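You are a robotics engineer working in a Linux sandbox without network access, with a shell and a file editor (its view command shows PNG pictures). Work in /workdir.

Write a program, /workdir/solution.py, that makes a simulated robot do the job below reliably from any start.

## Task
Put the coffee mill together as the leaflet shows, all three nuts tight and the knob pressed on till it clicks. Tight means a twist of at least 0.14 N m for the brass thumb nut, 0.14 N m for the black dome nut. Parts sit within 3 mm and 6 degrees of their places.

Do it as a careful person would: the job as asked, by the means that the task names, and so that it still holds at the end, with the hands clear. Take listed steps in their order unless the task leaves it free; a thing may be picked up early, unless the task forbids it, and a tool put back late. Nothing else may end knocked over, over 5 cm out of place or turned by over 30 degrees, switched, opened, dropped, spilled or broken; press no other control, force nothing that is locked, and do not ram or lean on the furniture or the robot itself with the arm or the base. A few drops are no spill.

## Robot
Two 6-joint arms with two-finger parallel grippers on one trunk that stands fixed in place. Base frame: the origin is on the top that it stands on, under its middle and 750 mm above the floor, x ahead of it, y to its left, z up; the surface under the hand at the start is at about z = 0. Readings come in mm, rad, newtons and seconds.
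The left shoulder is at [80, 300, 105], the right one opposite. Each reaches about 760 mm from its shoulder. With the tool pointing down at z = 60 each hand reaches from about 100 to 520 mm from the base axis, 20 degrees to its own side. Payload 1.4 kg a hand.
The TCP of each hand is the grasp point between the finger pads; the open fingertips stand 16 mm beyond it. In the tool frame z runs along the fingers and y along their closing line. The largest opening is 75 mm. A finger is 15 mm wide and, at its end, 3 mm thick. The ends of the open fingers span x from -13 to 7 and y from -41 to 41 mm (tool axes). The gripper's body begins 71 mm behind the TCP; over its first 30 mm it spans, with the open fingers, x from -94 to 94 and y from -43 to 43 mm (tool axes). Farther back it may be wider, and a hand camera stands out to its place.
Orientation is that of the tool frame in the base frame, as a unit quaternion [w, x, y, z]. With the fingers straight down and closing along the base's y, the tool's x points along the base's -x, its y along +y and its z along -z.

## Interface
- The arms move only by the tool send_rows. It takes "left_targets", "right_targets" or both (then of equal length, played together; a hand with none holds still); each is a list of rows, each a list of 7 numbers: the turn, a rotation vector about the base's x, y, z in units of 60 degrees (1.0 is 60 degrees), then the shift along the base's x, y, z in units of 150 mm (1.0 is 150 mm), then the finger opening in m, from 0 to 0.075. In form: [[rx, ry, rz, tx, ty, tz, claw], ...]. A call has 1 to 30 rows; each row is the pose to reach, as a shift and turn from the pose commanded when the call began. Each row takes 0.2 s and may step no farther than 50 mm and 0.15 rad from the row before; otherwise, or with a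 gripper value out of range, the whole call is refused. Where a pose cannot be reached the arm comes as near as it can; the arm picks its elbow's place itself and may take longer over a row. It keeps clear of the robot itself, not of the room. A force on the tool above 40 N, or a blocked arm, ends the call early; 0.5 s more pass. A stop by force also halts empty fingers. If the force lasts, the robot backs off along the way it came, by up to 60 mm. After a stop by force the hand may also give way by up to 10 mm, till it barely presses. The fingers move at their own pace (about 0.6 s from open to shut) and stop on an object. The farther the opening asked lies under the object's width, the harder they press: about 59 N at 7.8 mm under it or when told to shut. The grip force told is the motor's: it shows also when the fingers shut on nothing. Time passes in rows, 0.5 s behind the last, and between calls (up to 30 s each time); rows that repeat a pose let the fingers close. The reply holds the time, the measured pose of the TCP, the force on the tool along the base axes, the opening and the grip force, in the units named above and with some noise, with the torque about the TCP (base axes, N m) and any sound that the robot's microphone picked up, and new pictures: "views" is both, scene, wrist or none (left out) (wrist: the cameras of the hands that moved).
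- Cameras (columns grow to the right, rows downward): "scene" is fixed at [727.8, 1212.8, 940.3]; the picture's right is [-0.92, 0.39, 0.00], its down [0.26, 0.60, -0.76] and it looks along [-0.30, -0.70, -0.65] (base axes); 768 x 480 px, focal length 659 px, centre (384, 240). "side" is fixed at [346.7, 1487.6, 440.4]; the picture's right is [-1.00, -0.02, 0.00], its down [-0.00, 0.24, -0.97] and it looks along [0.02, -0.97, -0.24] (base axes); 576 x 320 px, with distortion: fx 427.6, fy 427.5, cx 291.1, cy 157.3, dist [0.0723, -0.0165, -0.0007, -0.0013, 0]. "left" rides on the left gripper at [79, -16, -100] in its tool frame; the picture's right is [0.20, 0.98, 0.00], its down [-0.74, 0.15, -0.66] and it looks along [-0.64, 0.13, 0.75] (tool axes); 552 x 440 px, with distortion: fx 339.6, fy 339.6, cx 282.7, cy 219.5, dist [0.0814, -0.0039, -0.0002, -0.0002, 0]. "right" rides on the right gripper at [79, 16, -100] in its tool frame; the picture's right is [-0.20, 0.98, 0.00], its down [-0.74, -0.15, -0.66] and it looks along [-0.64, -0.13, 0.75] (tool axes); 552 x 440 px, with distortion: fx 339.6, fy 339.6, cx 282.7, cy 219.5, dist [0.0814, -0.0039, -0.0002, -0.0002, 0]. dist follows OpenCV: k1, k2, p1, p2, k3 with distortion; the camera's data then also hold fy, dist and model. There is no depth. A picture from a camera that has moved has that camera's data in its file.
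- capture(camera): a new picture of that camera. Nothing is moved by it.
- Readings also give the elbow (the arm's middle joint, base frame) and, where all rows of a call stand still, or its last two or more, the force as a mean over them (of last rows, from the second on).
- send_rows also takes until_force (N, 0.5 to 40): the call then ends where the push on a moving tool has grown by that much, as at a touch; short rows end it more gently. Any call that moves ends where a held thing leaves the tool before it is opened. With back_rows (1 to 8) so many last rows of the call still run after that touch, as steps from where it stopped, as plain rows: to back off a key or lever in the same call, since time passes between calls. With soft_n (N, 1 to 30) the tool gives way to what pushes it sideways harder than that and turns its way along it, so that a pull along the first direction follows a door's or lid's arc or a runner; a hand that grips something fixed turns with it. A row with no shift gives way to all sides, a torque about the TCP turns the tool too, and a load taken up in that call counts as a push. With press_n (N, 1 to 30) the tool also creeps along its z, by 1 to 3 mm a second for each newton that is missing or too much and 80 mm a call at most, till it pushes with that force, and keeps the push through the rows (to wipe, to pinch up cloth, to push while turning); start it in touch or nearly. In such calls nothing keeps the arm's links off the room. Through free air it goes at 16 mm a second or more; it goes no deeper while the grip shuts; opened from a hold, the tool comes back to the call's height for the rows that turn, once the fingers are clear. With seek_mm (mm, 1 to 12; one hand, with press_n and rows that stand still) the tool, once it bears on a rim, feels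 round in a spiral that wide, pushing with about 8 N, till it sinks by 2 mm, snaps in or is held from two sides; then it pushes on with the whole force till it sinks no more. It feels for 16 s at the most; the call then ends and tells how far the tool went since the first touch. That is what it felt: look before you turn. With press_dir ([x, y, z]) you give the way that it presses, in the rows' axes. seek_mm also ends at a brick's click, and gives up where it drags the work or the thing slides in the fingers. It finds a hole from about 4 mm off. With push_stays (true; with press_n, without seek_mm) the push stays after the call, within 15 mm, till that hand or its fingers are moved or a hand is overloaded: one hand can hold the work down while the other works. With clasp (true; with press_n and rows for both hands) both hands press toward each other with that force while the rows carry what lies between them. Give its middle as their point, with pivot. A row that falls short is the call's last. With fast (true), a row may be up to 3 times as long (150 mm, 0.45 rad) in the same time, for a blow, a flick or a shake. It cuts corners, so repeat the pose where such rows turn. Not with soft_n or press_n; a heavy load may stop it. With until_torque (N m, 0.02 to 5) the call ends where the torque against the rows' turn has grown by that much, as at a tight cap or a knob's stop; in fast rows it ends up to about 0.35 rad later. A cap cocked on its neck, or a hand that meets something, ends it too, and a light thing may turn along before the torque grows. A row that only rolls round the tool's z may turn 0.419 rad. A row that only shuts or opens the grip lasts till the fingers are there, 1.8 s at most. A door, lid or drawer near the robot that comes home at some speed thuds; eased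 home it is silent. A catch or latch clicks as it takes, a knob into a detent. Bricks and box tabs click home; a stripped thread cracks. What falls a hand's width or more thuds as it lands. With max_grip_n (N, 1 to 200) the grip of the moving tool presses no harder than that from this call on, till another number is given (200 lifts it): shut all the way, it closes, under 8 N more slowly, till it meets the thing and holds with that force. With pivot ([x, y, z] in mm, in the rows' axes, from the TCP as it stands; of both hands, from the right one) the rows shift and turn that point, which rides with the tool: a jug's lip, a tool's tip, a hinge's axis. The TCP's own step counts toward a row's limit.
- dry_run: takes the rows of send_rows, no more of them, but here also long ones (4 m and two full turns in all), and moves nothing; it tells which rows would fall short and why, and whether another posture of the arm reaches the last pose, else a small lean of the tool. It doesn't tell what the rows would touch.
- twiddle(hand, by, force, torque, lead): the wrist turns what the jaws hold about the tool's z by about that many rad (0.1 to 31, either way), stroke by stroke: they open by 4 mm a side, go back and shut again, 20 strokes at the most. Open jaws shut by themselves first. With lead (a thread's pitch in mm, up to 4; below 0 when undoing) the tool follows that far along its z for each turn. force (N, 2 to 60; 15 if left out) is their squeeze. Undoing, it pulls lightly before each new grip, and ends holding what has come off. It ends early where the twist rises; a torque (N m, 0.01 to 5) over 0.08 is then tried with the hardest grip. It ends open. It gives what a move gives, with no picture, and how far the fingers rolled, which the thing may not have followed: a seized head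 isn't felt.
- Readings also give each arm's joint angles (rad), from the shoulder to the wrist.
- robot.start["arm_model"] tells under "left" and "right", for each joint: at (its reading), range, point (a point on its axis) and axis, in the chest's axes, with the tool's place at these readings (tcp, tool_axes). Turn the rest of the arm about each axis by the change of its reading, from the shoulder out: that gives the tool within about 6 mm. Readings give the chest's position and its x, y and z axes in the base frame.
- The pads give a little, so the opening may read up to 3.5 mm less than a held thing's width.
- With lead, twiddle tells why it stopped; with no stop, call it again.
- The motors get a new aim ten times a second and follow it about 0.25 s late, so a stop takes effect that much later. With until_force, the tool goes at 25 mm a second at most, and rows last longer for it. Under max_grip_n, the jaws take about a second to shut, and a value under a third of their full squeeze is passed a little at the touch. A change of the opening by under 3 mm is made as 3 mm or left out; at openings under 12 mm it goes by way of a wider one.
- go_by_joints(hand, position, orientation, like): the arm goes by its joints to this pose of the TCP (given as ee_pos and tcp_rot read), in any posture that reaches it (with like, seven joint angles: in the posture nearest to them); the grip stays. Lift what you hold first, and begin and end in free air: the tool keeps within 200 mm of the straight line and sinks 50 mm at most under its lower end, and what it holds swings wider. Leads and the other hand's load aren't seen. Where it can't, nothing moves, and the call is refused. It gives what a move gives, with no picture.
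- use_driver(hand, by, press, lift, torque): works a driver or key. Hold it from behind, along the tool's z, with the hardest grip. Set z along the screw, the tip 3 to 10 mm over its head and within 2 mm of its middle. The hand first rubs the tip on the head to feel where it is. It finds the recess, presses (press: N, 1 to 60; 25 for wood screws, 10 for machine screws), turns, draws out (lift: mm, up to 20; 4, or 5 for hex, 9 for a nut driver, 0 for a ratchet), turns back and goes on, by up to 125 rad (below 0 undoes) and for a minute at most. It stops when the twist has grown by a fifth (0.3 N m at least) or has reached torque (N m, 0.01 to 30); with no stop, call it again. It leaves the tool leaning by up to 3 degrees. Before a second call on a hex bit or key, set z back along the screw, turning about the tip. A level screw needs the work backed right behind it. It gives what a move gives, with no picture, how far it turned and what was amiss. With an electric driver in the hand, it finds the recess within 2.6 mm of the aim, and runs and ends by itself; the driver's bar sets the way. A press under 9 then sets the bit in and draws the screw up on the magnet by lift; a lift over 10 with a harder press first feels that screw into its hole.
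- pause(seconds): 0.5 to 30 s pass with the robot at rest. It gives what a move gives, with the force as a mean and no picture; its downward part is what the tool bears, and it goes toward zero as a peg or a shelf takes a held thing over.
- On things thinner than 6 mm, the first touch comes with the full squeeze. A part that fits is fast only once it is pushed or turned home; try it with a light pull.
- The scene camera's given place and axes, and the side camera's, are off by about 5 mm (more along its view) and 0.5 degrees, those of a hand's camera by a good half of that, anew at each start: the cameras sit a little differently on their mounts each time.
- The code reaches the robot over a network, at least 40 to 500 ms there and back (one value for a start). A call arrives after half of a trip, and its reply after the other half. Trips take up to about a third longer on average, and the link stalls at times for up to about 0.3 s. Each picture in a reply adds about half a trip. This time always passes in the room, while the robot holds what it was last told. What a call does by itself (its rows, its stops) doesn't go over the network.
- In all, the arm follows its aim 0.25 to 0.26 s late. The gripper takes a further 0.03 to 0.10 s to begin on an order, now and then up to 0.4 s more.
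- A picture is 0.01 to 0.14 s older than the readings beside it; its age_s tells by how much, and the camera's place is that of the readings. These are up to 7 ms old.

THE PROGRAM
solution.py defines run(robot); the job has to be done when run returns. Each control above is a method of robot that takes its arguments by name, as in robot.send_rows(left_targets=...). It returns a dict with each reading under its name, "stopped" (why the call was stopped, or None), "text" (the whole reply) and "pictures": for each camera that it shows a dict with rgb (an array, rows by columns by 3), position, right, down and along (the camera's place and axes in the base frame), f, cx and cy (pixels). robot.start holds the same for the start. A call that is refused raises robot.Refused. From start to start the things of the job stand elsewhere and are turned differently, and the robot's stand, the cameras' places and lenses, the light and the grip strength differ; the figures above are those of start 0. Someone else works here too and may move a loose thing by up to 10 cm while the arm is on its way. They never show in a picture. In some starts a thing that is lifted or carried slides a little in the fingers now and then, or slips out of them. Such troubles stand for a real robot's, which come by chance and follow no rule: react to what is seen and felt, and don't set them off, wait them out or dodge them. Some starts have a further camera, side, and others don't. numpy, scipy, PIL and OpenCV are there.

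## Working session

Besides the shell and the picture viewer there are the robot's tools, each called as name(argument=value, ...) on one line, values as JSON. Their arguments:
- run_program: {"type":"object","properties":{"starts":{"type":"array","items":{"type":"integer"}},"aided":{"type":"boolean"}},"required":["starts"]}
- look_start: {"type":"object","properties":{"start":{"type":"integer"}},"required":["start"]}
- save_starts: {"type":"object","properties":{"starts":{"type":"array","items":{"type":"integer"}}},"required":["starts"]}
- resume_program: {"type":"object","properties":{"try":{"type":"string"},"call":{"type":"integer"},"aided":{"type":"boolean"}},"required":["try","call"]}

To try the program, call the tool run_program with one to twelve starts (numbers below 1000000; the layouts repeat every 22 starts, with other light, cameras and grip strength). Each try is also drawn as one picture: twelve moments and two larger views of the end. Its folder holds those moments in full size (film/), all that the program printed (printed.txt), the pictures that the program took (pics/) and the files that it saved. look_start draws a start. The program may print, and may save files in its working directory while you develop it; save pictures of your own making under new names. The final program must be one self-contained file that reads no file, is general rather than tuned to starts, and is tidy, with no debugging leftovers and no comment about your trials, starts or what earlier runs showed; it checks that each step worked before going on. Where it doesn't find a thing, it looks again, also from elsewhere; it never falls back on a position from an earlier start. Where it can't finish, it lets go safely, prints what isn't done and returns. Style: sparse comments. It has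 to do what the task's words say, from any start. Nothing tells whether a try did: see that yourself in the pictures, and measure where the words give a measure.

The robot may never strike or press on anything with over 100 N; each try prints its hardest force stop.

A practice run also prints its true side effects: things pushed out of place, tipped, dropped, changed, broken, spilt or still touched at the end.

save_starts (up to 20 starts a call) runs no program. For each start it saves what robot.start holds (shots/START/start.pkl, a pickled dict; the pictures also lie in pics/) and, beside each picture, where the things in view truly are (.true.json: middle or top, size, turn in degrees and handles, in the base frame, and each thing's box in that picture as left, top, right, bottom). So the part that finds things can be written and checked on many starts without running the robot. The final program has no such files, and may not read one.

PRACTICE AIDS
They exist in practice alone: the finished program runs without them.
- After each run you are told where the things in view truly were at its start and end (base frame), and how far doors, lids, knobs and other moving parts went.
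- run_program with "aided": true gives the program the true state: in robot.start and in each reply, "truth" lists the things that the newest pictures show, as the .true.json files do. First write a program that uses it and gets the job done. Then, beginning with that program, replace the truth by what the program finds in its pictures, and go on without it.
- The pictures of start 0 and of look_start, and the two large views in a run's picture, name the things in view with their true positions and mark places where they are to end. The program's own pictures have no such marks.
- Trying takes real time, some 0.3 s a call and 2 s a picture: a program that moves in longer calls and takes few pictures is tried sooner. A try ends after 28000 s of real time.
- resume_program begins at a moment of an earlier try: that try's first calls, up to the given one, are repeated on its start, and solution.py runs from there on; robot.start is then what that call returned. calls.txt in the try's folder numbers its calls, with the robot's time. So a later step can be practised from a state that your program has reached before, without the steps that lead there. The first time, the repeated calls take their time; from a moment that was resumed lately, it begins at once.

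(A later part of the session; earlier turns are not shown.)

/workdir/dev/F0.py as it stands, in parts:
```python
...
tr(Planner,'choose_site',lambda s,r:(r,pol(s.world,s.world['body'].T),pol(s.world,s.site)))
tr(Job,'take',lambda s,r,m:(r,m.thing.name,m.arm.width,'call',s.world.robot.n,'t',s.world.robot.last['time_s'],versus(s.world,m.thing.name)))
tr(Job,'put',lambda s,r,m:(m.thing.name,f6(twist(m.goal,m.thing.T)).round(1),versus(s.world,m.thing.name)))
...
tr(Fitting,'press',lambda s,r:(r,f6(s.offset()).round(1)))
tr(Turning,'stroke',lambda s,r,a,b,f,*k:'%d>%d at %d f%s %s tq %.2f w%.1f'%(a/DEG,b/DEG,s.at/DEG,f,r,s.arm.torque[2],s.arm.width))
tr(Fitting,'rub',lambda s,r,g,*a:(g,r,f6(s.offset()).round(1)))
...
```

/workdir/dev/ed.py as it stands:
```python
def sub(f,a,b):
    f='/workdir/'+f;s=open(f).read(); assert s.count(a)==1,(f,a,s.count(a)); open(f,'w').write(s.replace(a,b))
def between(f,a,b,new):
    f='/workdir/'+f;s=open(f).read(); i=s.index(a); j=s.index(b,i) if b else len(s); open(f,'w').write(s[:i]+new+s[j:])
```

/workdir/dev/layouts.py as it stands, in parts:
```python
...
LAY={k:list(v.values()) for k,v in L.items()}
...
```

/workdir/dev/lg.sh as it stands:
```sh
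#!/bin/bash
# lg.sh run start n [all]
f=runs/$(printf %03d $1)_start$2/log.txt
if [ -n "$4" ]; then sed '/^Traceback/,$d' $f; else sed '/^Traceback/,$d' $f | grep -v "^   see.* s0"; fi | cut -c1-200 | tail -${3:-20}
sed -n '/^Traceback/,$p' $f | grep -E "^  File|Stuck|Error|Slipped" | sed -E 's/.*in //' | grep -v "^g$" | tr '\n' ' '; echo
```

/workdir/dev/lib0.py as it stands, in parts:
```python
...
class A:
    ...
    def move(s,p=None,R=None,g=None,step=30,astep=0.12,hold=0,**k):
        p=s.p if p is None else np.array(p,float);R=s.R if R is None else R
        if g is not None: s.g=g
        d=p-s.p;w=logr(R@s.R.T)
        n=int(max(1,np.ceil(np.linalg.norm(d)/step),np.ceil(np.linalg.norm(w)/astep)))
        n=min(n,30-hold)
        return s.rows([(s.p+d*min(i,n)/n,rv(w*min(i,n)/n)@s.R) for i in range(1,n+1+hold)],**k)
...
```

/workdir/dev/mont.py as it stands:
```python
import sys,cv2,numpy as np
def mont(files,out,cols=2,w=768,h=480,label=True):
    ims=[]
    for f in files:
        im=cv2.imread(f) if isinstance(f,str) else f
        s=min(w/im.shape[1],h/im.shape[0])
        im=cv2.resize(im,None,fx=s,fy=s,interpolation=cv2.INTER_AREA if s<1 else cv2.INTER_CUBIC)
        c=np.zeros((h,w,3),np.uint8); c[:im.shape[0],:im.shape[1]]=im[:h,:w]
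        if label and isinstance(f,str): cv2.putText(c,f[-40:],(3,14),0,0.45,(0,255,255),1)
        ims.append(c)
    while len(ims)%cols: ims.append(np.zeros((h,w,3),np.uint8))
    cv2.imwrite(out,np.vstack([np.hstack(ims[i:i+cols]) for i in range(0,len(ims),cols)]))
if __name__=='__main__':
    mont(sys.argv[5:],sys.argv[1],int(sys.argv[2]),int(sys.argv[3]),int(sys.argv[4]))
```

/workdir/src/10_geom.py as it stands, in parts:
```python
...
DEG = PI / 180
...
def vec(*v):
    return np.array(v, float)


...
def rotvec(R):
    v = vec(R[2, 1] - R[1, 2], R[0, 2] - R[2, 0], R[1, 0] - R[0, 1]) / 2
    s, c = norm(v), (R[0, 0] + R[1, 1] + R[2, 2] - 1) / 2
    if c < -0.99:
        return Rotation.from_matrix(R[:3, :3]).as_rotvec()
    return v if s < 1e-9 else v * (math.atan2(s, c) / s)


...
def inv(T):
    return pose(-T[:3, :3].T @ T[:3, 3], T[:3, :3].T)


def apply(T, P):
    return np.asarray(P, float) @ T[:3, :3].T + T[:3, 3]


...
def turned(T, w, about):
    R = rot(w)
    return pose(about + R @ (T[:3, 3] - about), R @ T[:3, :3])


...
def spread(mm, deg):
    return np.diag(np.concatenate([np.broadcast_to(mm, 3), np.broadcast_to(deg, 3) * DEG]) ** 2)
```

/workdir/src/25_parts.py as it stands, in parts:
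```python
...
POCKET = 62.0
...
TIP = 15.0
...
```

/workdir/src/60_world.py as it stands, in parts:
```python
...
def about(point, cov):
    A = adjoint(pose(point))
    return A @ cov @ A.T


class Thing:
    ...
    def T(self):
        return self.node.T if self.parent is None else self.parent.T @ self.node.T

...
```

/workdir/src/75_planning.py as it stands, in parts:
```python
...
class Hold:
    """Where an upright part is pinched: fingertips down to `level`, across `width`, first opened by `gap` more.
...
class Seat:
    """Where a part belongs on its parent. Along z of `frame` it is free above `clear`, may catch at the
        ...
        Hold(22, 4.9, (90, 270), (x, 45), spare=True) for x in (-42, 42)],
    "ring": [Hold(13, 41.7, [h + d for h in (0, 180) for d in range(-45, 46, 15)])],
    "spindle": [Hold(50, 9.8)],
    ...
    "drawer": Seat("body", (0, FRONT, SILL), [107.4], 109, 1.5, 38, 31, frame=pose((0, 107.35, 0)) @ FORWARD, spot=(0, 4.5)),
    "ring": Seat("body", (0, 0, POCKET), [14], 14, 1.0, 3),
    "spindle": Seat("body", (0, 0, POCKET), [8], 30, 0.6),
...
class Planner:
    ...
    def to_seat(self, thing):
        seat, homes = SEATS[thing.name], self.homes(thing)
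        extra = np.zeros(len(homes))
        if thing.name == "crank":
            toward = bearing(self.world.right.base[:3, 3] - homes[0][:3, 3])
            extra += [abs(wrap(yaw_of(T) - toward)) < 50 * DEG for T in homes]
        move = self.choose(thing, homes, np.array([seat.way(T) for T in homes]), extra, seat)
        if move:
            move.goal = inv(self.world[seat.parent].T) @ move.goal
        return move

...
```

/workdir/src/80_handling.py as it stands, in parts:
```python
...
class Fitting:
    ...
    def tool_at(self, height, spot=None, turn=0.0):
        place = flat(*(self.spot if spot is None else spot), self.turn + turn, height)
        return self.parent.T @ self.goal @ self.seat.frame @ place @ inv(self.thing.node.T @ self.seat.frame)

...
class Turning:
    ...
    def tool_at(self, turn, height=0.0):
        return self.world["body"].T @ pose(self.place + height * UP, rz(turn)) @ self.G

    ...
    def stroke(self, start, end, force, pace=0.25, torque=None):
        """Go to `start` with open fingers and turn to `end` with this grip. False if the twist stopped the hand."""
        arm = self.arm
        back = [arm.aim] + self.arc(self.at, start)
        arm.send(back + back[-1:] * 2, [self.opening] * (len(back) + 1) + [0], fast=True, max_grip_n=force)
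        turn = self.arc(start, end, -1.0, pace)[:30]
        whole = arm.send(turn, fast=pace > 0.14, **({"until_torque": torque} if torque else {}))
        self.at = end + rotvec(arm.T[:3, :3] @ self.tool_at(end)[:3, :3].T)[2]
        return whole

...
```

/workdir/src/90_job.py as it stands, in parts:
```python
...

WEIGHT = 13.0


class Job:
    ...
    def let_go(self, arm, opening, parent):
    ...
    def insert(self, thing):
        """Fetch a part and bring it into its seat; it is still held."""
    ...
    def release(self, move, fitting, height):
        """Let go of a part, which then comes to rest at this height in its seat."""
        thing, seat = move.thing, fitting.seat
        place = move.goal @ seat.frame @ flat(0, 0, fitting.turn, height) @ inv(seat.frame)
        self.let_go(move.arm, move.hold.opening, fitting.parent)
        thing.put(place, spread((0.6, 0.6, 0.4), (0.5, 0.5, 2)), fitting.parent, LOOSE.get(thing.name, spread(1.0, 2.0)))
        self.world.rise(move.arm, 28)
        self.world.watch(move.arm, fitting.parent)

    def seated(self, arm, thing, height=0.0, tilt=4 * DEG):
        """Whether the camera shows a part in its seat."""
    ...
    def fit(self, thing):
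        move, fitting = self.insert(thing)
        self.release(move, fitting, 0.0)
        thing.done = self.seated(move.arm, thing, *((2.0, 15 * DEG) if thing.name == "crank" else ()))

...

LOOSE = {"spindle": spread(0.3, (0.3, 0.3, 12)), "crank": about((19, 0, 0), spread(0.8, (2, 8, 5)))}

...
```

run_program(starts=[0,4,7,10,16,5], aided=true)

```text
start 0: the program ran to its end; ended at 972 s after 436 calls; force stops 0; side effects: none; picture: runs/027_start0/film.png
truly, at the start (base frame, mm): coffee mill body middle [452.0, 196.0, 47.0], turned -42.0 degrees; grounds drawer middle [291.0, 322.0, 21.0], turned -68.0 degrees; burr spindle middle [188.0, 161.0, 63.0], turned -154.0 degrees; copper hopper middle [549.0, 561.0, 23.0], turned 9.0 degrees; hopper lid middle [96.0, -66.0, 7.0], turned -33.0 degrees; grind wheel middle [256.0, -2.0, 5.0], turned 45.0 degrees; steel crank middle [309.0, 98.0, 12.0], turned 171.0 degrees; brass thumb nut middle [690.0, 477.0, 8.0], turned -57.0 degrees; brass thumb nut middle [535.0, 265.0, 8.0], turned 50.0 degrees; black dome nut middle [209.0, 67.0, 10.0], turned 104.0 degrees; crank knob middle [470.0, 364.0, 13.0], turned 75.0 degrees; spindle block middle [188.0, 161.0, 7.0], turned -154.0 degrees; leaflet middle [609.0, 32.0, 133.0], turned -130.0 degrees
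truly, at the end (base frame, mm): coffee mill body middle [452.0, 195.0, 47.0], turned -42.0 degrees; grounds drawer middle [434.0, 174.0, 31.0], turned -42.0 degrees; burr spindle middle [451.0, 195.0, 111.0], turned -129.0 degrees; copper hopper middle [451.0, 194.0, 99.0], turned -42.0 degrees; hopper lid middle [451.0, 194.0, 129.0], turned 39.0 degrees; grind wheel middle [451.0, 194.0, 141.0], turned 84.0 degrees; steel crank middle [418.0, 221.0, 153.0], turned 142.0 degrees; brass thumb nut middle [523.0, 199.0, 89.0], turned -98.0 degrees; brass thumb nut middle [379.0, 190.0, 89.0], turned 93.0 degrees; black dome nut middle [209.0, 67.0, 10.0], turned 104.0 degrees; crank knob middle [470.0, 364.0, 13.0], turned 75.0 degrees; leaflet middle [609.0, 32.0, 133.0], turned -130.0 degrees; spindle block middle [187.0, 162.0, 7.0], turned -154.0 degrees
STUCK crank not done

start 4: the program ran to its end; ended at 793 s after 368 calls; force stops 0; side effects: mill nut1 is still touched; picture: runs/027_start4/film.png
truly, at the start (base frame, mm): coffee mill body middle [224.0, 349.0, 47.0], turned -79.0 degrees; grounds drawer middle [164.0, 546.0, 21.0], turned 91.0 degrees; ring burr middle [-6.0, 101.0, 11.0], turned -131.0 degrees; burr spindle middle [144.0, 178.0, 63.0], turned -94.0 degrees; copper hopper middle [241.0, 719.0, 23.0], turned 14.0 degrees; hopper lid middle [362.0, 5.0, 7.0], turned -62.0 degrees; grind wheel middle [384.0, 114.0, 5.0], turned 79.0 degrees; steel crank middle [237.0, 106.0, 12.0], turned -178.0 degrees; brass thumb nut middle [360.0, 541.0, 8.0], turned -50.0 degrees; brass thumb nut middle [439.0, 595.0, 8.0], turned -44.0 degrees; black dome nut middle [359.0, 242.0, 10.0], turned 169.0 degrees; crank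 knob middle [474.0, 520.0, 13.0], turned 11.0 degrees; ring shelf middle [341.0, -320.0, 6.0], turned -90.0 degrees; leaflet middle [549.0, 258.0, 133.0], turned -95.0 degrees; wooden pillar middle [176.0, -330.0, 60.0], turned -90.0 degrees; ring shelf middle [218.0, -215.0, 6.0], turned -90.0 degrees
truly, at the end (base frame, mm): coffee mill body middle [183.0, -37.0, 47.0], turned 60.0 degrees; grounds drawer middle [208.0, -50.0, 31.0], turned 60.0 degrees; ring burr middle [184.0, -38.0, 73.0], turned -120.0 degrees; burr spindle middle [184.0, -37.0, 111.0], turned -118.0 degrees; copper hopper middle [184.0, -37.0, 99.0], turned -120.0 degrees; hopper lid middle [362.0, 5.0, 7.0], turned -62.0 degrees; grind wheel middle [384.0, 114.0, 5.0], turned 79.0 degrees; steel crank middle [237.0, 106.0, 12.0], turned -178.0 degrees; brass thumb nut middle [165.0, 32.0, 89.0], turned 172.0 degrees; brass thumb nut middle [203.0, -107.0, 89.0], turned -147.0 degrees; black dome nut middle [359.0, 242.0, 10.0], turned 169.0 degrees; crank knob middle [474.0, 520.0, 13.0], turned 11.0 degrees; ring shelf middle [218.0, -215.0, 6.0], turned -90.0 degrees; wooden pillar middle [176.0, -330.0, 60.0], turned -90.0 degrees; wooden pillar middle [228.0, -330.0, 60.0], turned -90.0 degrees; ring shelf middle [341.0, -320.0, 6.0], turned -90.0 degrees
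STUCK the nut 2 cannot be turned

start 7: the program ran to its end; ended at 170 s after 99 calls; force stops 0; side effects: mill ring is still touched; picture: runs/027_start7/film.png
truly, at the start (base frame, mm): coffee mill body middle [295.0, 343.0, 47.0], turned 75.0 degrees; grounds drawer middle [126.0, 547.0, 21.0], turned -57.0 degrees; ring burr middle [307.0, 132.0, 11.0], turned -87.0 degrees; burr spindle middle [130.0, 155.0, 63.0], turned -102.0 degrees; copper hopper middle [95.0, 775.0, 23.0], turned 45.0 degrees; hopper lid middle [198.0, -95.0, 7.0], turned -35.0 degrees; grind wheel middle [168.0, 31.0, 5.0], turned 66.0 degrees; steel crank middle [369.0, 10.0, 12.0], turned -161.0 degrees; brass thumb nut middle [343.0, 512.0, 8.0], turned -96.0 degrees; brass thumb nut middle [297.0, 560.0, 8.0], turned -168.0 degrees; black dome nut middle [242.0, 138.0, 10.0], turned 58.0 degrees; crank knob middle [303.0, 789.0, 13.0], turned 74.0 degrees; leaflet middle [523.0, 281.0, 133.0], turned -94.0 degrees; ring shelf middle [341.0, -370.0, 6.0], turned -90.0 degrees; wooden pillar middle [228.0, -380.0, 60.0], turned -90.0 degrees; wooden pillar middle [228.0, -430.0, 60.0], turned -90.0 degrees
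truly, at the end (base frame, mm): coffee mill body middle [313.0, 276.0, 47.0], turned 166.0 degrees; grounds drawer middle [320.0, 303.0, 31.0], turned 166.0 degrees; ring burr middle [316.0, 276.0, 94.0], turned -14.0 degrees; burr spindle middle [130.0, 155.0, 63.0], turned -102.0 degrees; copper hopper middle [95.0, 775.0, 23.0], turned 45.0 degrees; hopper lid middle [198.0, -95.0, 7.0], turned -35.0 degrees; grind wheel middle [168.0, 31.0, 5.0], turned 66.0 degrees; steel crank middle [369.0, 10.0, 12.0], turned -161.0 degrees; brass thumb nut middle [343.0, 512.0, 8.0], turned -96.0 degrees; brass thumb nut middle [297.0, 560.0, 8.0], turned -168.0 degrees; black dome nut middle [242.0, 138.0, 10.0], turned 58.0 degrees; crank knob middle [303.0, 789.0, 13.0], turned 74.0 degrees; leaflet middle [523.0, 281.0, 133.0], turned -94.0 degrees; spindle block middle [130.0, 155.0, 7.0], turned -102.0 degrees; wooden pillar middle [228.0, -430.0, 60.0], turned -90.0 degrees; wooden pillar middle [228.0, -380.0, 60.0], turned -90.0 degrees
STUCK the ring does not go in

start 10: the program ran to its end; ended at 648 s after 413 calls; force stops 0; side effects: none; picture: runs/027_start10/film.png
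truly, at the start (base frame, mm): coffee mill body middle [387.0, 111.0, 47.0], turned -130.0 degrees; grounds drawer middle [319.0, 387.0, 21.0], turned -17.0 degrees; ring burr middle [285.0, 17.0, 11.0], turned 50.0 degrees; burr spindle middle [151.0, 80.0, 63.0], turned -120.0 degrees; copper hopper middle [485.0, 572.0, 23.0], turned -174.0 degrees; hopper lid middle [112.0, -145.0, 7.0], turned 75.0 degrees; grind wheel middle [92.0, -5.0, 5.0], turned 137.0 degrees; steel crank middle [280.0, 209.0, 12.0], turned -131.0 degrees; brass thumb nut middle [511.0, 424.0, 8.0], turned 83.0 degrees; brass thumb nut middle [708.0, 454.0, 8.0], turned 92.0 degrees; black dome nut middle [-77.0, -48.0, 10.0], turned 24.0 degrees; crank knob middle [511.0, 248.0, 13.0], turned 113.0 degrees; spindle block middle [151.0, 80.0, 7.0], turned -120.0 degrees; leaflet middle [558.0, -34.0, 133.0], turned -132.0 degrees; ring shelf middle [-92.0, -361.0, 6.0], turned -135.0 degrees; ring shelf middle [-104.0, -200.0, 6.0], turned -135.0 degrees
truly, at the end (base frame, mm): coffee mill body middle [387.0, 111.0, 47.0], turned -130.0 degrees; grounds drawer middle [365.0, 128.0, 31.0], turned -130.0 degrees; ring burr middle [386.0, 111.0, 73.0], turned 50.0 degrees; burr spindle middle [387.0, 111.0, 111.0], turned -130.0 degrees; copper hopper middle [387.0, 111.0, 99.0], turned -130.0 degrees; hopper lid middle [112.0, -145.0, 7.0], turned 75.0 degrees; grind wheel middle [92.0, -5.0, 5.0], turned 137.0 degrees; steel crank middle [221.0, -54.0, 12.0], turned 120.0 degrees; brass thumb nut middle [393.0, 40.0, 89.0], turned 17.0 degrees; brass thumb nut middle [708.0, 454.0, 8.0], turned 92.0 degrees; black dome nut middle [-77.0, -48.0, 10.0], turned 24.0 degrees; crank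 knob middle [511.0, 248.0, 13.0], turned 113.0 degrees; leaflet middle [558.0, -34.0, 133.0], turned -132.0 degrees; spindle block middle [150.0, 75.0, 7.0], turned -120.0 degrees
STUCK the nut 2 is out of reach

start 16: the program ran to its end; ended at 759 s after 407 calls; force stops 0; side effects: none; picture: runs/027_start16/film.png
truly, at the start (base frame, mm): coffee mill body middle [381.0, 154.0, 47.0], turned 3.0 degrees; grounds drawer middle [208.0, 355.0, 21.0], turned 70.0 degrees; ring burr middle [151.0, -32.0, 11.0], turned 94.0 degrees; burr spindle middle [161.0, 174.0, 63.0], turned -146.0 degrees; copper hopper middle [450.0, 548.0, 23.0], turned -180.0 degrees; hopper lid middle [107.0, -145.0, 7.0], turned 38.0 degrees; grind wheel middle [24.0, 139.0, 5.0], turned 6.0 degrees; steel crank middle [216.0, 56.0, 12.0], turned -63.0 degrees; brass thumb nut middle [414.0, 302.0, 8.0], turned -122.0 degrees; brass thumb nut middle [668.0, 327.0, 8.0], turned -3.0 degrees; black dome nut middle [99.0, 53.0, 10.0], turned 51.0 degrees; crank knob middle [369.0, 369.0, 13.0], turned -130.0 degrees; spindle block middle [161.0, 174.0, 7.0], turned -146.0 degrees; leaflet middle [499.0, -77.0, 133.0], turned -132.0 degrees; ring shelf middle [-92.0, -361.0, 6.0], turned -135.0 degrees
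truly, at the end (base frame, mm): coffee mill body middle [376.0, 173.0, 47.0], turned -16.0 degrees; grounds drawer middle [369.0, 146.0, 31.0], turned -16.0 degrees; ring burr middle [376.0, 172.0, 73.0], turned 164.0 degrees; burr spindle middle [376.0, 172.0, 111.0], turned -104.0 degrees; copper hopper middle [376.0, 171.0, 99.0], turned 164.0 degrees; hopper lid middle [375.0, 172.0, 129.0], turned 106.0 degrees; grind wheel middle [375.0, 172.0, 141.0], turned 47.0 degrees; steel crank middle [417.0, 161.0, 153.0], turned -14.0 degrees; brass thumb nut middle [439.0, 207.0, 89.0], turned -152.0 degrees; brass thumb nut middle [313.0, 137.0, 89.0], turned -43.0 degrees; black dome nut middle [99.0, 53.0, 10.0], turned 51.0 degrees; crank knob middle [369.0, 369.0, 13.0], turned -130.0 degrees; spindle block middle [161.0, 175.0, 7.0], turned -146.0 degrees; leaflet middle [499.0, -77.0, 133.0], turned -132.0 degrees
STUCK crank not done

start 5: the program ran to its end; ended at 820 s after 426 calls; force stops 0; side effects: none; picture: runs/027_start5/film.png
truly, at the start (base frame, mm): coffee mill body middle [393.0, 152.0, 47.0], turned -143.0 degrees; grounds drawer middle [319.0, 458.0, 21.0], turned 116.0 degrees; ring burr middle [102.0, -103.0, 11.0], turned -5.0 degrees; burr spindle middle [218.0, 76.0, 63.0], turned -130.0 degrees; copper hopper middle [224.0, 269.0, 23.0], turned 130.0 degrees; hopper lid middle [293.0, -22.0, 7.0], turned -5.0 degrees; grind wheel middle [182.0, -76.0, 5.0], turned 122.0 degrees; steel crank middle [101.0, 142.0, 12.0], turned 3.0 degrees; brass thumb nut middle [499.0, 273.0, 8.0], turned -97.0 degrees; brass thumb nut middle [596.0, 464.0, 8.0], turned -30.0 degrees; black dome nut middle [-35.0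, -71.0, 10.0], turned -3.0 degrees; crank knob middle [618.0, 370.0, 13.0], turned 105.0 degrees; spindle block middle [218.0, 76.0, 7.0], turned -130.0 degrees; leaflet middle [550.0, -15.0, 133.0], turned -134.0 degrees; ring shelf middle [-92.0, -361.0, 6.0], turned -135.0 degrees
truly, at the end (base frame, mm): coffee mill body middle [393.0, 153.0, 47.0], turned -143.0 degrees; grounds drawer middle [376.0, 174.0, 31.0], turned -143.0 degrees; ring burr middle [392.0, 154.0, 73.0], turned 37.0 degrees; burr spindle middle [393.0, 154.0, 111.0], turned -144.0 degrees; copper hopper middle [392.0, 154.0, 99.0], turned -143.0 degrees; hopper lid middle [392.0, 154.0, 129.0], turned 23.0 degrees; grind wheel middle [393.0, 155.0, 141.0], turned 172.0 degrees; steel crank middle [367.0, 189.0, 153.0], turned 126.0 degrees; brass thumb nut middle [382.0, 82.0, 89.0], turned -144.0 degrees; brass thumb nut middle [403.0, 225.0, 89.0], turned -66.0 degrees; black dome nut middle [-35.0, -71.0, 10.0], turned -3.0 degrees; crank knob middle [618.0, 370.0, 13.0], turned 105.0 degrees; leaflet middle [550.0, -15.0, 133.0], turned -134.0 degrees; spindle block middle [217.0, 77.0, 7.0], turned -130.0 degrees
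STUCK crank not done
```

```bash
cd /workdir && for s in 0 16 5; do echo "== $s"; dev/lg.sh 27 $s 9 all | cut -c1-150; done; echo "== 7"; dev/lg.sh 27 7 22 all| cut -c1-150; echo "== strokes"; for s in 0 4 16 5 10; do grep -E "stroke|tighten" runs/027_start$s/log.txt | awk '/stroke/{printf "%s%s:%s ", ($6=="False"?"STOP@"$4"/":""),substr($5,2,1),$8; next} {print}'; done
```

```text
== 0
   see#435 nut 1 s0.72 p0.18 inn [-0.2  0.1 -0.4  0.4 -0.3  0. ] 
   see#436 spindle s0.45 p0.19 inn [ -0.2   0.1  -0.2   0.2  -0.3 -14. ] 
   see#436 crank s0.69 p0.39 inn [ 0.1  0.4  0.8 -0.   1.1 -0.5] 
   see#436 lid s0.71 p0.37 inn [-0.3 -0.1  0.2  0.4  0.1  0.4] 
   see#436 wheel FAILED 0.38 p0.53 [-0.3 -0.2 -0.2 -0.3  1.   0.7]
   see#436 nut 1 s0.58 p0.19 inn [-0.   0.   0.3  0.2 -0.1 -0. ] 
   truth crank [418.0, 221.0, 153.0] 142.0 12 [130.0, 177.0] est-true [-1.   1.6 -0.7] yaw 141.1 tilt 13.6
  seated (np.False_, 'crank', array([0.44, 0.17, 4.83]), 'tilt 13.4', None)
== CK crank call 436 t 970.1 real 1973
run     if not t.done: raise Stuck(name+' not done') <run_path>.Stuck: crank not done 
== 16
   see#406 nut 1 s0.69 p0.68 inn [ 0.1  0.3 -1.1 -0.   1.1  0.1] 
   see#407 spindle s0.50 p0.17 inn [-0.   0.  -0.2  0.3 -0.   3.2] 
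   see#407 crank s0.64 p0.96 inn [ 0.1  0.   0.1  0.3  0.1 -0. ] 
   see#407 lid s0.72 p0.49 inn [ 0.1  0.   0.   0.2 -0.1 -2.2] 
   see#407 wheel s0.43 p0.74 inn [-0.1  0.4  0.7  0.9  0.4 -0.9] 
   see#407 nut 1 s0.65 p0.73 inn [ 0.1  0.1 -0.7 -0.2  1.2  0.1] 
   truth crank [417.0, 161.0, 153.0] -14.0 13 [130.0, 177.0] est-true [0.4 0.9 0. ] yaw -14.0 tilt 12.2
  seated (np.False_, 'crank', array([0.05, 0.28, 4.45]), 'tilt 12.3', None)
== CK crank call 407 t 758.0 real 1537
run     if not t.done: raise Stuck(name+' not done') <run_path>.Stuck: crank not done 
== 5
   see#425 nut 1 s0.57 p0.80 inn [ 0.9  0.8  0.2 -0.6  0.2 -0.4] 
   see#426 spindle s0.48 p0.22 inn [-0.1  0.  -0.2  0.1 -0.2 -7.3] 
   see#426 crank s0.81 p0.38 inn [ 0.5  0.1  1.1 -0.2  0.5 -0.1] 
   see#426 lid s0.72 p0.51 inn [ 0.   0.  -0.3  0.   0.1  1. ] 
   see#426 wheel s0.49 p0.54 inn [ 0.  -0.2  0.2 -0.3  1.4 -2.5] 
   see#426 nut 1 s0.56 p0.79 inn [ 0.5  0.7 -0.1 -0.4  0.4 -0.2] 
   truth crank [367.0, 189.0, 153.0] 126.0 13 [129.0, 177.0] est-true [ 0.2 -1.1  1.2] yaw 127.1 tilt 10.6
  seated (np.False_, 'crank', array([-0.3, -0.2,  4.5]), 'tilt 10.8', None)
== CK crank call 426 t 818.6 real 1761
run     if not t.done: raise Stuck(name+' not done') <run_path>.Stuck: crank not done 
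== 7
   see#73 body s0.80 p0.23 inn [ 0.1  0.1  0.2  0.2 -0.1  0. ] 
   see#73 drawer s0.70 p0.32 inn [-0.8  0.2 -1.1 -0.1  0.3  0.1] 
   truth drawer [320.0, 303.0, 31.0] 166.0 0 [10.0, 52.0] est-true [ 0.8  0.4 -1.3] yaw 165.7 tilt 1.1
  seated (True, 'drawer', array([-0.51, -2.14, -0.13]), 'tilt 1.1', None)
== CK drawer call 73 t 135.4 real 166
  to_seat ring left w42 lean6 q[-0.61  0.27  1.9   0.93 -0.02 -0.37]
   see#78 crank s0.72 p0.75 inn [ 1.  -4.   2.9  0.5  0.  -0.8] 
   see#78 ring s0.62 p1.00 inn [ 2.4  1.9 -1.8  0.1  0.3 -0.7] 
   see#78 dome s0.60 p0.50 inn [ 0.6 -1.   0.1  0.   0.   0.5] 
   see#80 ring s0.69 p1.00 inn [ 0.9 -0.5 -0.8  0.1  0.3  0. ] 
   see#82 ring s0.68 p1.00 inn [-0.   1.1 -0.7  0.2 -0.   0.2] 
   see#88 ring s0.67 p0.89 inn [ 0.4  0.3 -0.8  0.7  0.3 -0.1] 
   truth ring [305.0, 133.0, 53.0] -87.0 1 [42.0, 64.0] est-true [ 0.6 -1.3 -0.1] yaw -87.4 tilt 0.4
  take (True, 'ring', 40.5, 'call', 88, 't', 153.6, None)
   see#90 ring s0.73 p0.89 inn [-0.  -0.  -0.3 -0.7  0.1  0.4] 
   see#90 body s0.76 p0.48 inn [-0.3  0.7  0.   0.1 -0.4 -0. ] 
   see#92 ring s0.73 p0.89 inn [-0.  -0.1 -0.  -0.3 -0.  -0.2] 
   see#92 body s0.75 p0.49 inn [ 0.   0.1 -0.1 -0.1 -0.2 -0.1] 
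  sink 9.5 [-0.3  0.3  8.4  0.  -0.   0.1] F[ 0.9  0.1 -0.9]
  sink -1.0 [ 0.3  0.4  5.8  0.2 -0.6  0. ] F[ 2.  -0.7  5.3]
  sink -6.0 [ 0.5  0.   5.6  0.2 -0.6 -0.1] F[ 3.   0.  10.6]
  sink 22.0 [ 2.1  0.3 21.1  0.1 -0.  -0. ] F[-1.4  0.9 -1.5]
run fit insert     raise Stuck(f"the {thing.name} does not go in") <run_path>.Stuck: the ring does not go in 
== strokes
n:'torque'") n:'torque'") n:'torque'") n:'torque'") n:'torque'") n:'torque'") n:'torque'") n:'torque'") n:'torque'") n:'torque'") n:'torque'") n:'torque'") n:'torque'") n:'torque'") n:'torque'") n:'torque'") n:'torque'") n:'torque'") n:'torque'") n:'torque'") n:'torque'") n:'torque'") STOP@89/2:0.03 STOP@95/2:0.06   tighten (True, 'nut 1', 'left', np.float64(-0.9612616959383189))
n:'torque'") n:'torque'") n:'torque'") n:'torque'") n:'torque'") n:'torque'") n:'torque'") n:'torque'") n:'torque'") n:'torque'") n:'torque'") n:'torque'") n:'torque'") STOP@113/2:0.02 STOP@113/2:0.05   tighten (True, 'nut 2', 'left', np.float64(-0.9135454576426009))
n:'torque'") n:'torque'") n:'torque'") n:'torque'") n:'torque'") n:'torque'") n:'torque'") n:'torque'") n:'torque'") n:'torque'") n:'torque'") n:'torque'") n:'torque'") n:'torque'") n:'torque'") n:'torque'") STOP@265/2:0.06 STOP@268/2:0.01   tighten (True, 'nut 1', 'left', np.float64(-0.9135454576426009))
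n:'torque'") n:'torque'") n:'torque'") n:'torque'") n:'torque'") n:'torque'") n:'torque'") n:'torque'") n:'torque'") n:'torque'") n:'torque'") STOP@-49/2:-0.01     tight = turning.tighten()
  File "solution.py", line 1888, in tighten
e:0.12, n: n:'torque'") n:'torque'") n:'torque'") n:'torque'") n:'torque'") n:'torque'") n:'torque'") n:'torque'") n:'torque'") n:'torque'") n:'torque'") n:'torque'") 2:0.13 STOP@108/2:0.05 STOP@110/2:-0.05   tighten (True, 'nut 1', 'left', np.float64(-0.9902680687415704))
n:'torque'") n:'torque'") n:'torque'") n:'torque'") n:'torque'") n:'torque'") n:'torque'") n:'torque'") n:'torque'") n:'torque'") n:'torque'") n:'torque'") n:'torque'") n:'torque'") n:'torque'") n:'torque'") STOP@81/2:0.10 STOP@85/2:-0.04   tighten (True, 'nut 2', 'left', np.float64(-0.9135454576426009))
n:'torque'") n:'torque'") n:'torque'") n:'torque'") n:'torque'") n:'torque'") n:'torque'") n:'torque'") n:'torque'") n:'torque'") n:'torque'") n:'torque'") n:'torque'") n:'torque'") STOP@154/2:0.14 STOP@156/2:-0.05   tighten (True, 'nut 1', 'left', np.float64(-0.9612616959383189))
n:'torque'") n:'torque'") n:'torque'") n:'torque'") n:'torque'") n:'torque'") n:'torque'") n:'torque'") n:'torque'") n:'torque'") n:'torque'") n:'torque'") n:'torque'") n:'torque'") n:'torque'") n:'torque'") n:'torque'") n:'torque'") n:'torque'") STOP@232/2:0.07 STOP@234/2:-0.01   tighten (True, 'nut 2', 'left', np.float64(-0.9902680687415704))
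n:'torque'") n:'torque'") n:'torque'") n:'torque'") n:'torque'") n:'torque'") n:'torque'") n:'torque'") n:'torque'") n:'torque'") n:'torque'") n:'torque'") n:'torque'") n:'torque'") STOP@141/2:0.00 STOP@145/2:-0.05   tighten (True, 'nut 1', 'left', np.float64(-0.9902680687415704))
```

```bash
cd /workdir && python - <<'E'
import cv2,sys
sys.path.insert(0,'dev')
from mont import mont
R='runs/027_start7/o/'
ims=[cv2.imread(R+n+'.jpg') for n in ('0088','0092')]
mont([i[330:760,300:850] for i in ims],'/tmp/m.png',2,700,550)
E
grep -A3 "to_seat ring" runs/027_start*/log.txt | grep to_seat | cut -c1-120; for s in 0 4 10 16 5; do sed -n '/take (True, .ring/,/CK ring/p' runs/027_start$s/log.txt | grep -E "sink|peck" | tail -2; done;  dev/lg.sh 27 4 6 | cut -c1-150
```

```text
runs/027_start0/log.txt:  to_seat ring left w42 lean18 q[-1.94 -0.46  2.54  0.8   0.17  0.78]
runs/027_start10/log.txt:  to_seat ring right w42 lean24 q[ 0.96  0.27  1.92  0.54 -0.04 -0.09]
runs/027_start16/log.txt:  to_seat ring left w42 lean12 q[-1.32  0.3   1.84  0.76 -0.04 -0.24]
runs/027_start4/log.txt:  to_seat ring left w42 lean30 q[-2.   -0.56  2.62  0.59  0.21  0.53]
runs/027_start5/log.txt:  to_seat ring left w42 lean6 q[-1.43  0.57  1.44  1.05  0.1   1.1 ]
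runs/027_start7/log.txt:  to_seat ring left w42 lean6 q[-0.61  0.27  1.9   0.93 -0.02 -0.37]
  sink 9.5 [ 0.3  0.3  9.1  0.  -0.1  0.2] F[ 1.5 -0.7 -0.7]
  sink -1.0 [ 0.1  0.3  3.4  0.1  0.1 -0. ] F[ 5.2 -0.9  5.6]
  sink 9.5 [ 0.2 -0.9  8.2 -0.  -0.1  0.2] F[ 0.4 -0.7 -0.9]
  sink -1.0 [ 1.1  1.1  2.6  0.4 -0.3  0.1] F[-0.3 -1.1  2.3]
  peck (14, True, array([-0.4, -1.3,  4.8,  0. ,  0.4, -0.1]))
  sink -1.0 [-0.1 -1.6  4.4  0.1 -0.6 -0.1] F[-2.8 -3.8 -0.1]
  sink 9.5 [-0.   0.4  8.3 -0.   0.1 -0.1] F[ 1.5 -0.5  0.3]
  sink -1.0 [-0.2 -0.6  4.2  0.   0.   0.1] F[ 1.6 -1.6  4.6]
  sink 9.5 [0.5 0.3 7.4 0.1 0.1 0. ] F[ 7.6 -3.7  2. ]
  sink -1.0 [-0.2 -0.2  2.3 -0.   0.1 -0.1] F[ 4.8 -2.   5.6]
  stroke ?TypeError("<lambda>() got an unexpected keyword argument 'torque'")
  stroke ?TypeError("<lambda>() got an unexpected keyword argument 'torque'")
  #364 send t785 n15 l [196.2, -102.6, 104.5] F [3.3, -9.4, 3.1] T [0.0, 0.01, 0.1] w 20.0 9.2 stopped in row 12 (left hand): the torque grew by the a
  stroke ?TypeError("<lambda>() got an unexpected keyword argument 'torque'")
  #367 send t792 n30 l [199.1, -108.3, 105.3] F [0.2, -1.8, 1.3] T [-0.08, 0.0, -0.12] w 19.5 57.6 stopped in row 4 (left hand): the torque grew by th
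  stroke 330>119 at -49 f200 False tq -0.01 w19.5
run fit_nut tighten stroke arc     raise Stuck(f"the {self.thing.name} cannot be turned") <run_path>.Stuck: the nut 2 cannot be turned 
```

View /tmp/m.png

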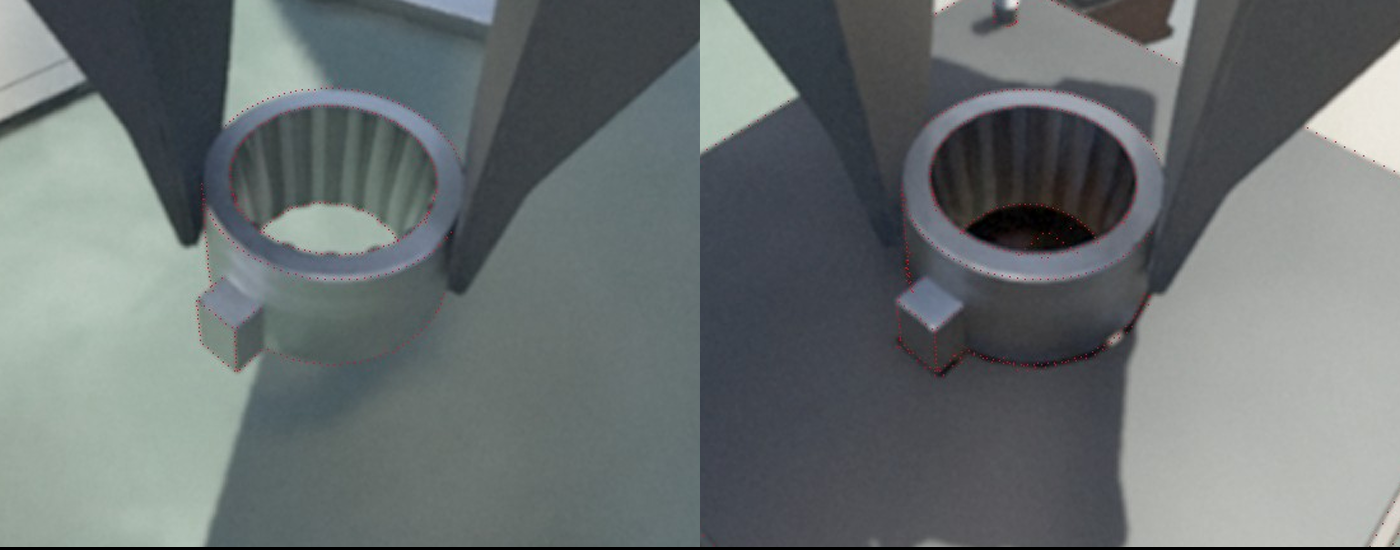

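```bash
cd /workdir && python - <<'E'
import sys;sys.path.insert(0,'dev')
from ed import *
sub('src/75_planning.py','Seat("body", (0, 0, POCKET), [14], 14, 1.0, 3)','Seat("body", (0, 0, POCKET), [14], 14, 1.0, 6)')
sub('src/75_planning.py','[Hold(13, 41.7, [','[Hold(14, 41.7, [')
sub('src/80_handling.py','''        self.at = end + rotvec(arm.T[:3, :3] @ self.tool_at(end)[:3, :3].T)[2]
''','''        middle = (start + end) / 2
        self.at = middle + rotvec(arm.T[:3, :3] @ self.tool_at(middle)[:3, :3].T)[2]
''')
sub('src/90_job.py','''        self.release(move, fitting, 0.0)
        thing.done = self.seated(move.arm, thing, *((2.0, 15 * DEG) if thing.name == "crank" else ()))''','''        self.release(move, fitting, 0.0)
        thing.done = self.seated(move.arm, thing, *((3.3, 16 * DEG) if thing.name == "crank" else ()))''')
sub('src/90_job.py','''        self.let_go(move.arm, move.hold.opening, fitting.parent)
''','''        if thing.name == "crank":
            place = place @ DROOP
        self.let_go(move.arm, move.hold.opening, fitting.parent)
''')
sub('src/90_job.py','WEIGHT = 13.0\n','WEIGHT = 13.0\nDROOP = turned(np.eye(4), vec(0, 12.5 * DEG, 0), vec(19.5, 0, 0))\n')
sub('src/90_job.py','about((19, 0, 0), spread(0.8, (2, 8, 5)))','about((19, 0, 0), spread(0.8, (2, 4, 5)))')
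sub('dev/F0.py',"lambda s,r,a,b,f,*k:'%d>%d at","lambda s,r,a,b,f,*k,**kk:'%d>%d at")
sub('dev/F0.py',"(r,m.thing.name,m.arm.width,","(r,m.thing.name,m.arm.width,'level %.1f/%.1f'%(min(apply(inv(m.hold.frame)@inv(m.thing.T)@m.arm.T,[(-5.4,0,TIP),(5.9,0,TIP)])[:,2]),m.hold.level),")
E
cd /tmp; python - <<'E'
import sys,math;sys.path.insert(0,'/workdir/dev')
import layouts
for k in range(22):
    out=[]
    for x in layouts.LAY[k]:
        c=x['centre'];r=math.hypot(c[0]-80,c[1]-300);rr=math.hypot(c[0]-80,c[1]+300)
        if min(r,rr)>570 and x['name'].split()[-1] in('nut','knob','hopper','drawer','body','lid','wheel','crank'): out.append('%s %d/%d'%(x['name'].split()[-1],r,math.degrees(math.atan2(c[1]-300,c[0]-80))))
    print(k,out,end='; ')
E
```

```text
0 ['nut 635/16']; 1 []; 2 ['hopper 650/25', 'nut 635/12']; 3 []; 4 []; 5 []; 6 []; 7 []; 8 ['nut 621/0']; 9 ['nut 700/7']; 10 ['nut 646/13']; 11 []; 12 ['nut 575/79', 'knob 658/69']; 13 ['hopper 666/13']; 14 []; 15 []; 16 ['nut 588/2']; 17 []; 18 ['hopper 602/91']; 19 ['hopper 611/6', 'knob 752/17']; 20 ['nut 616/67']; 21 ['nut 580/23', 'knob 606/4']; 
```

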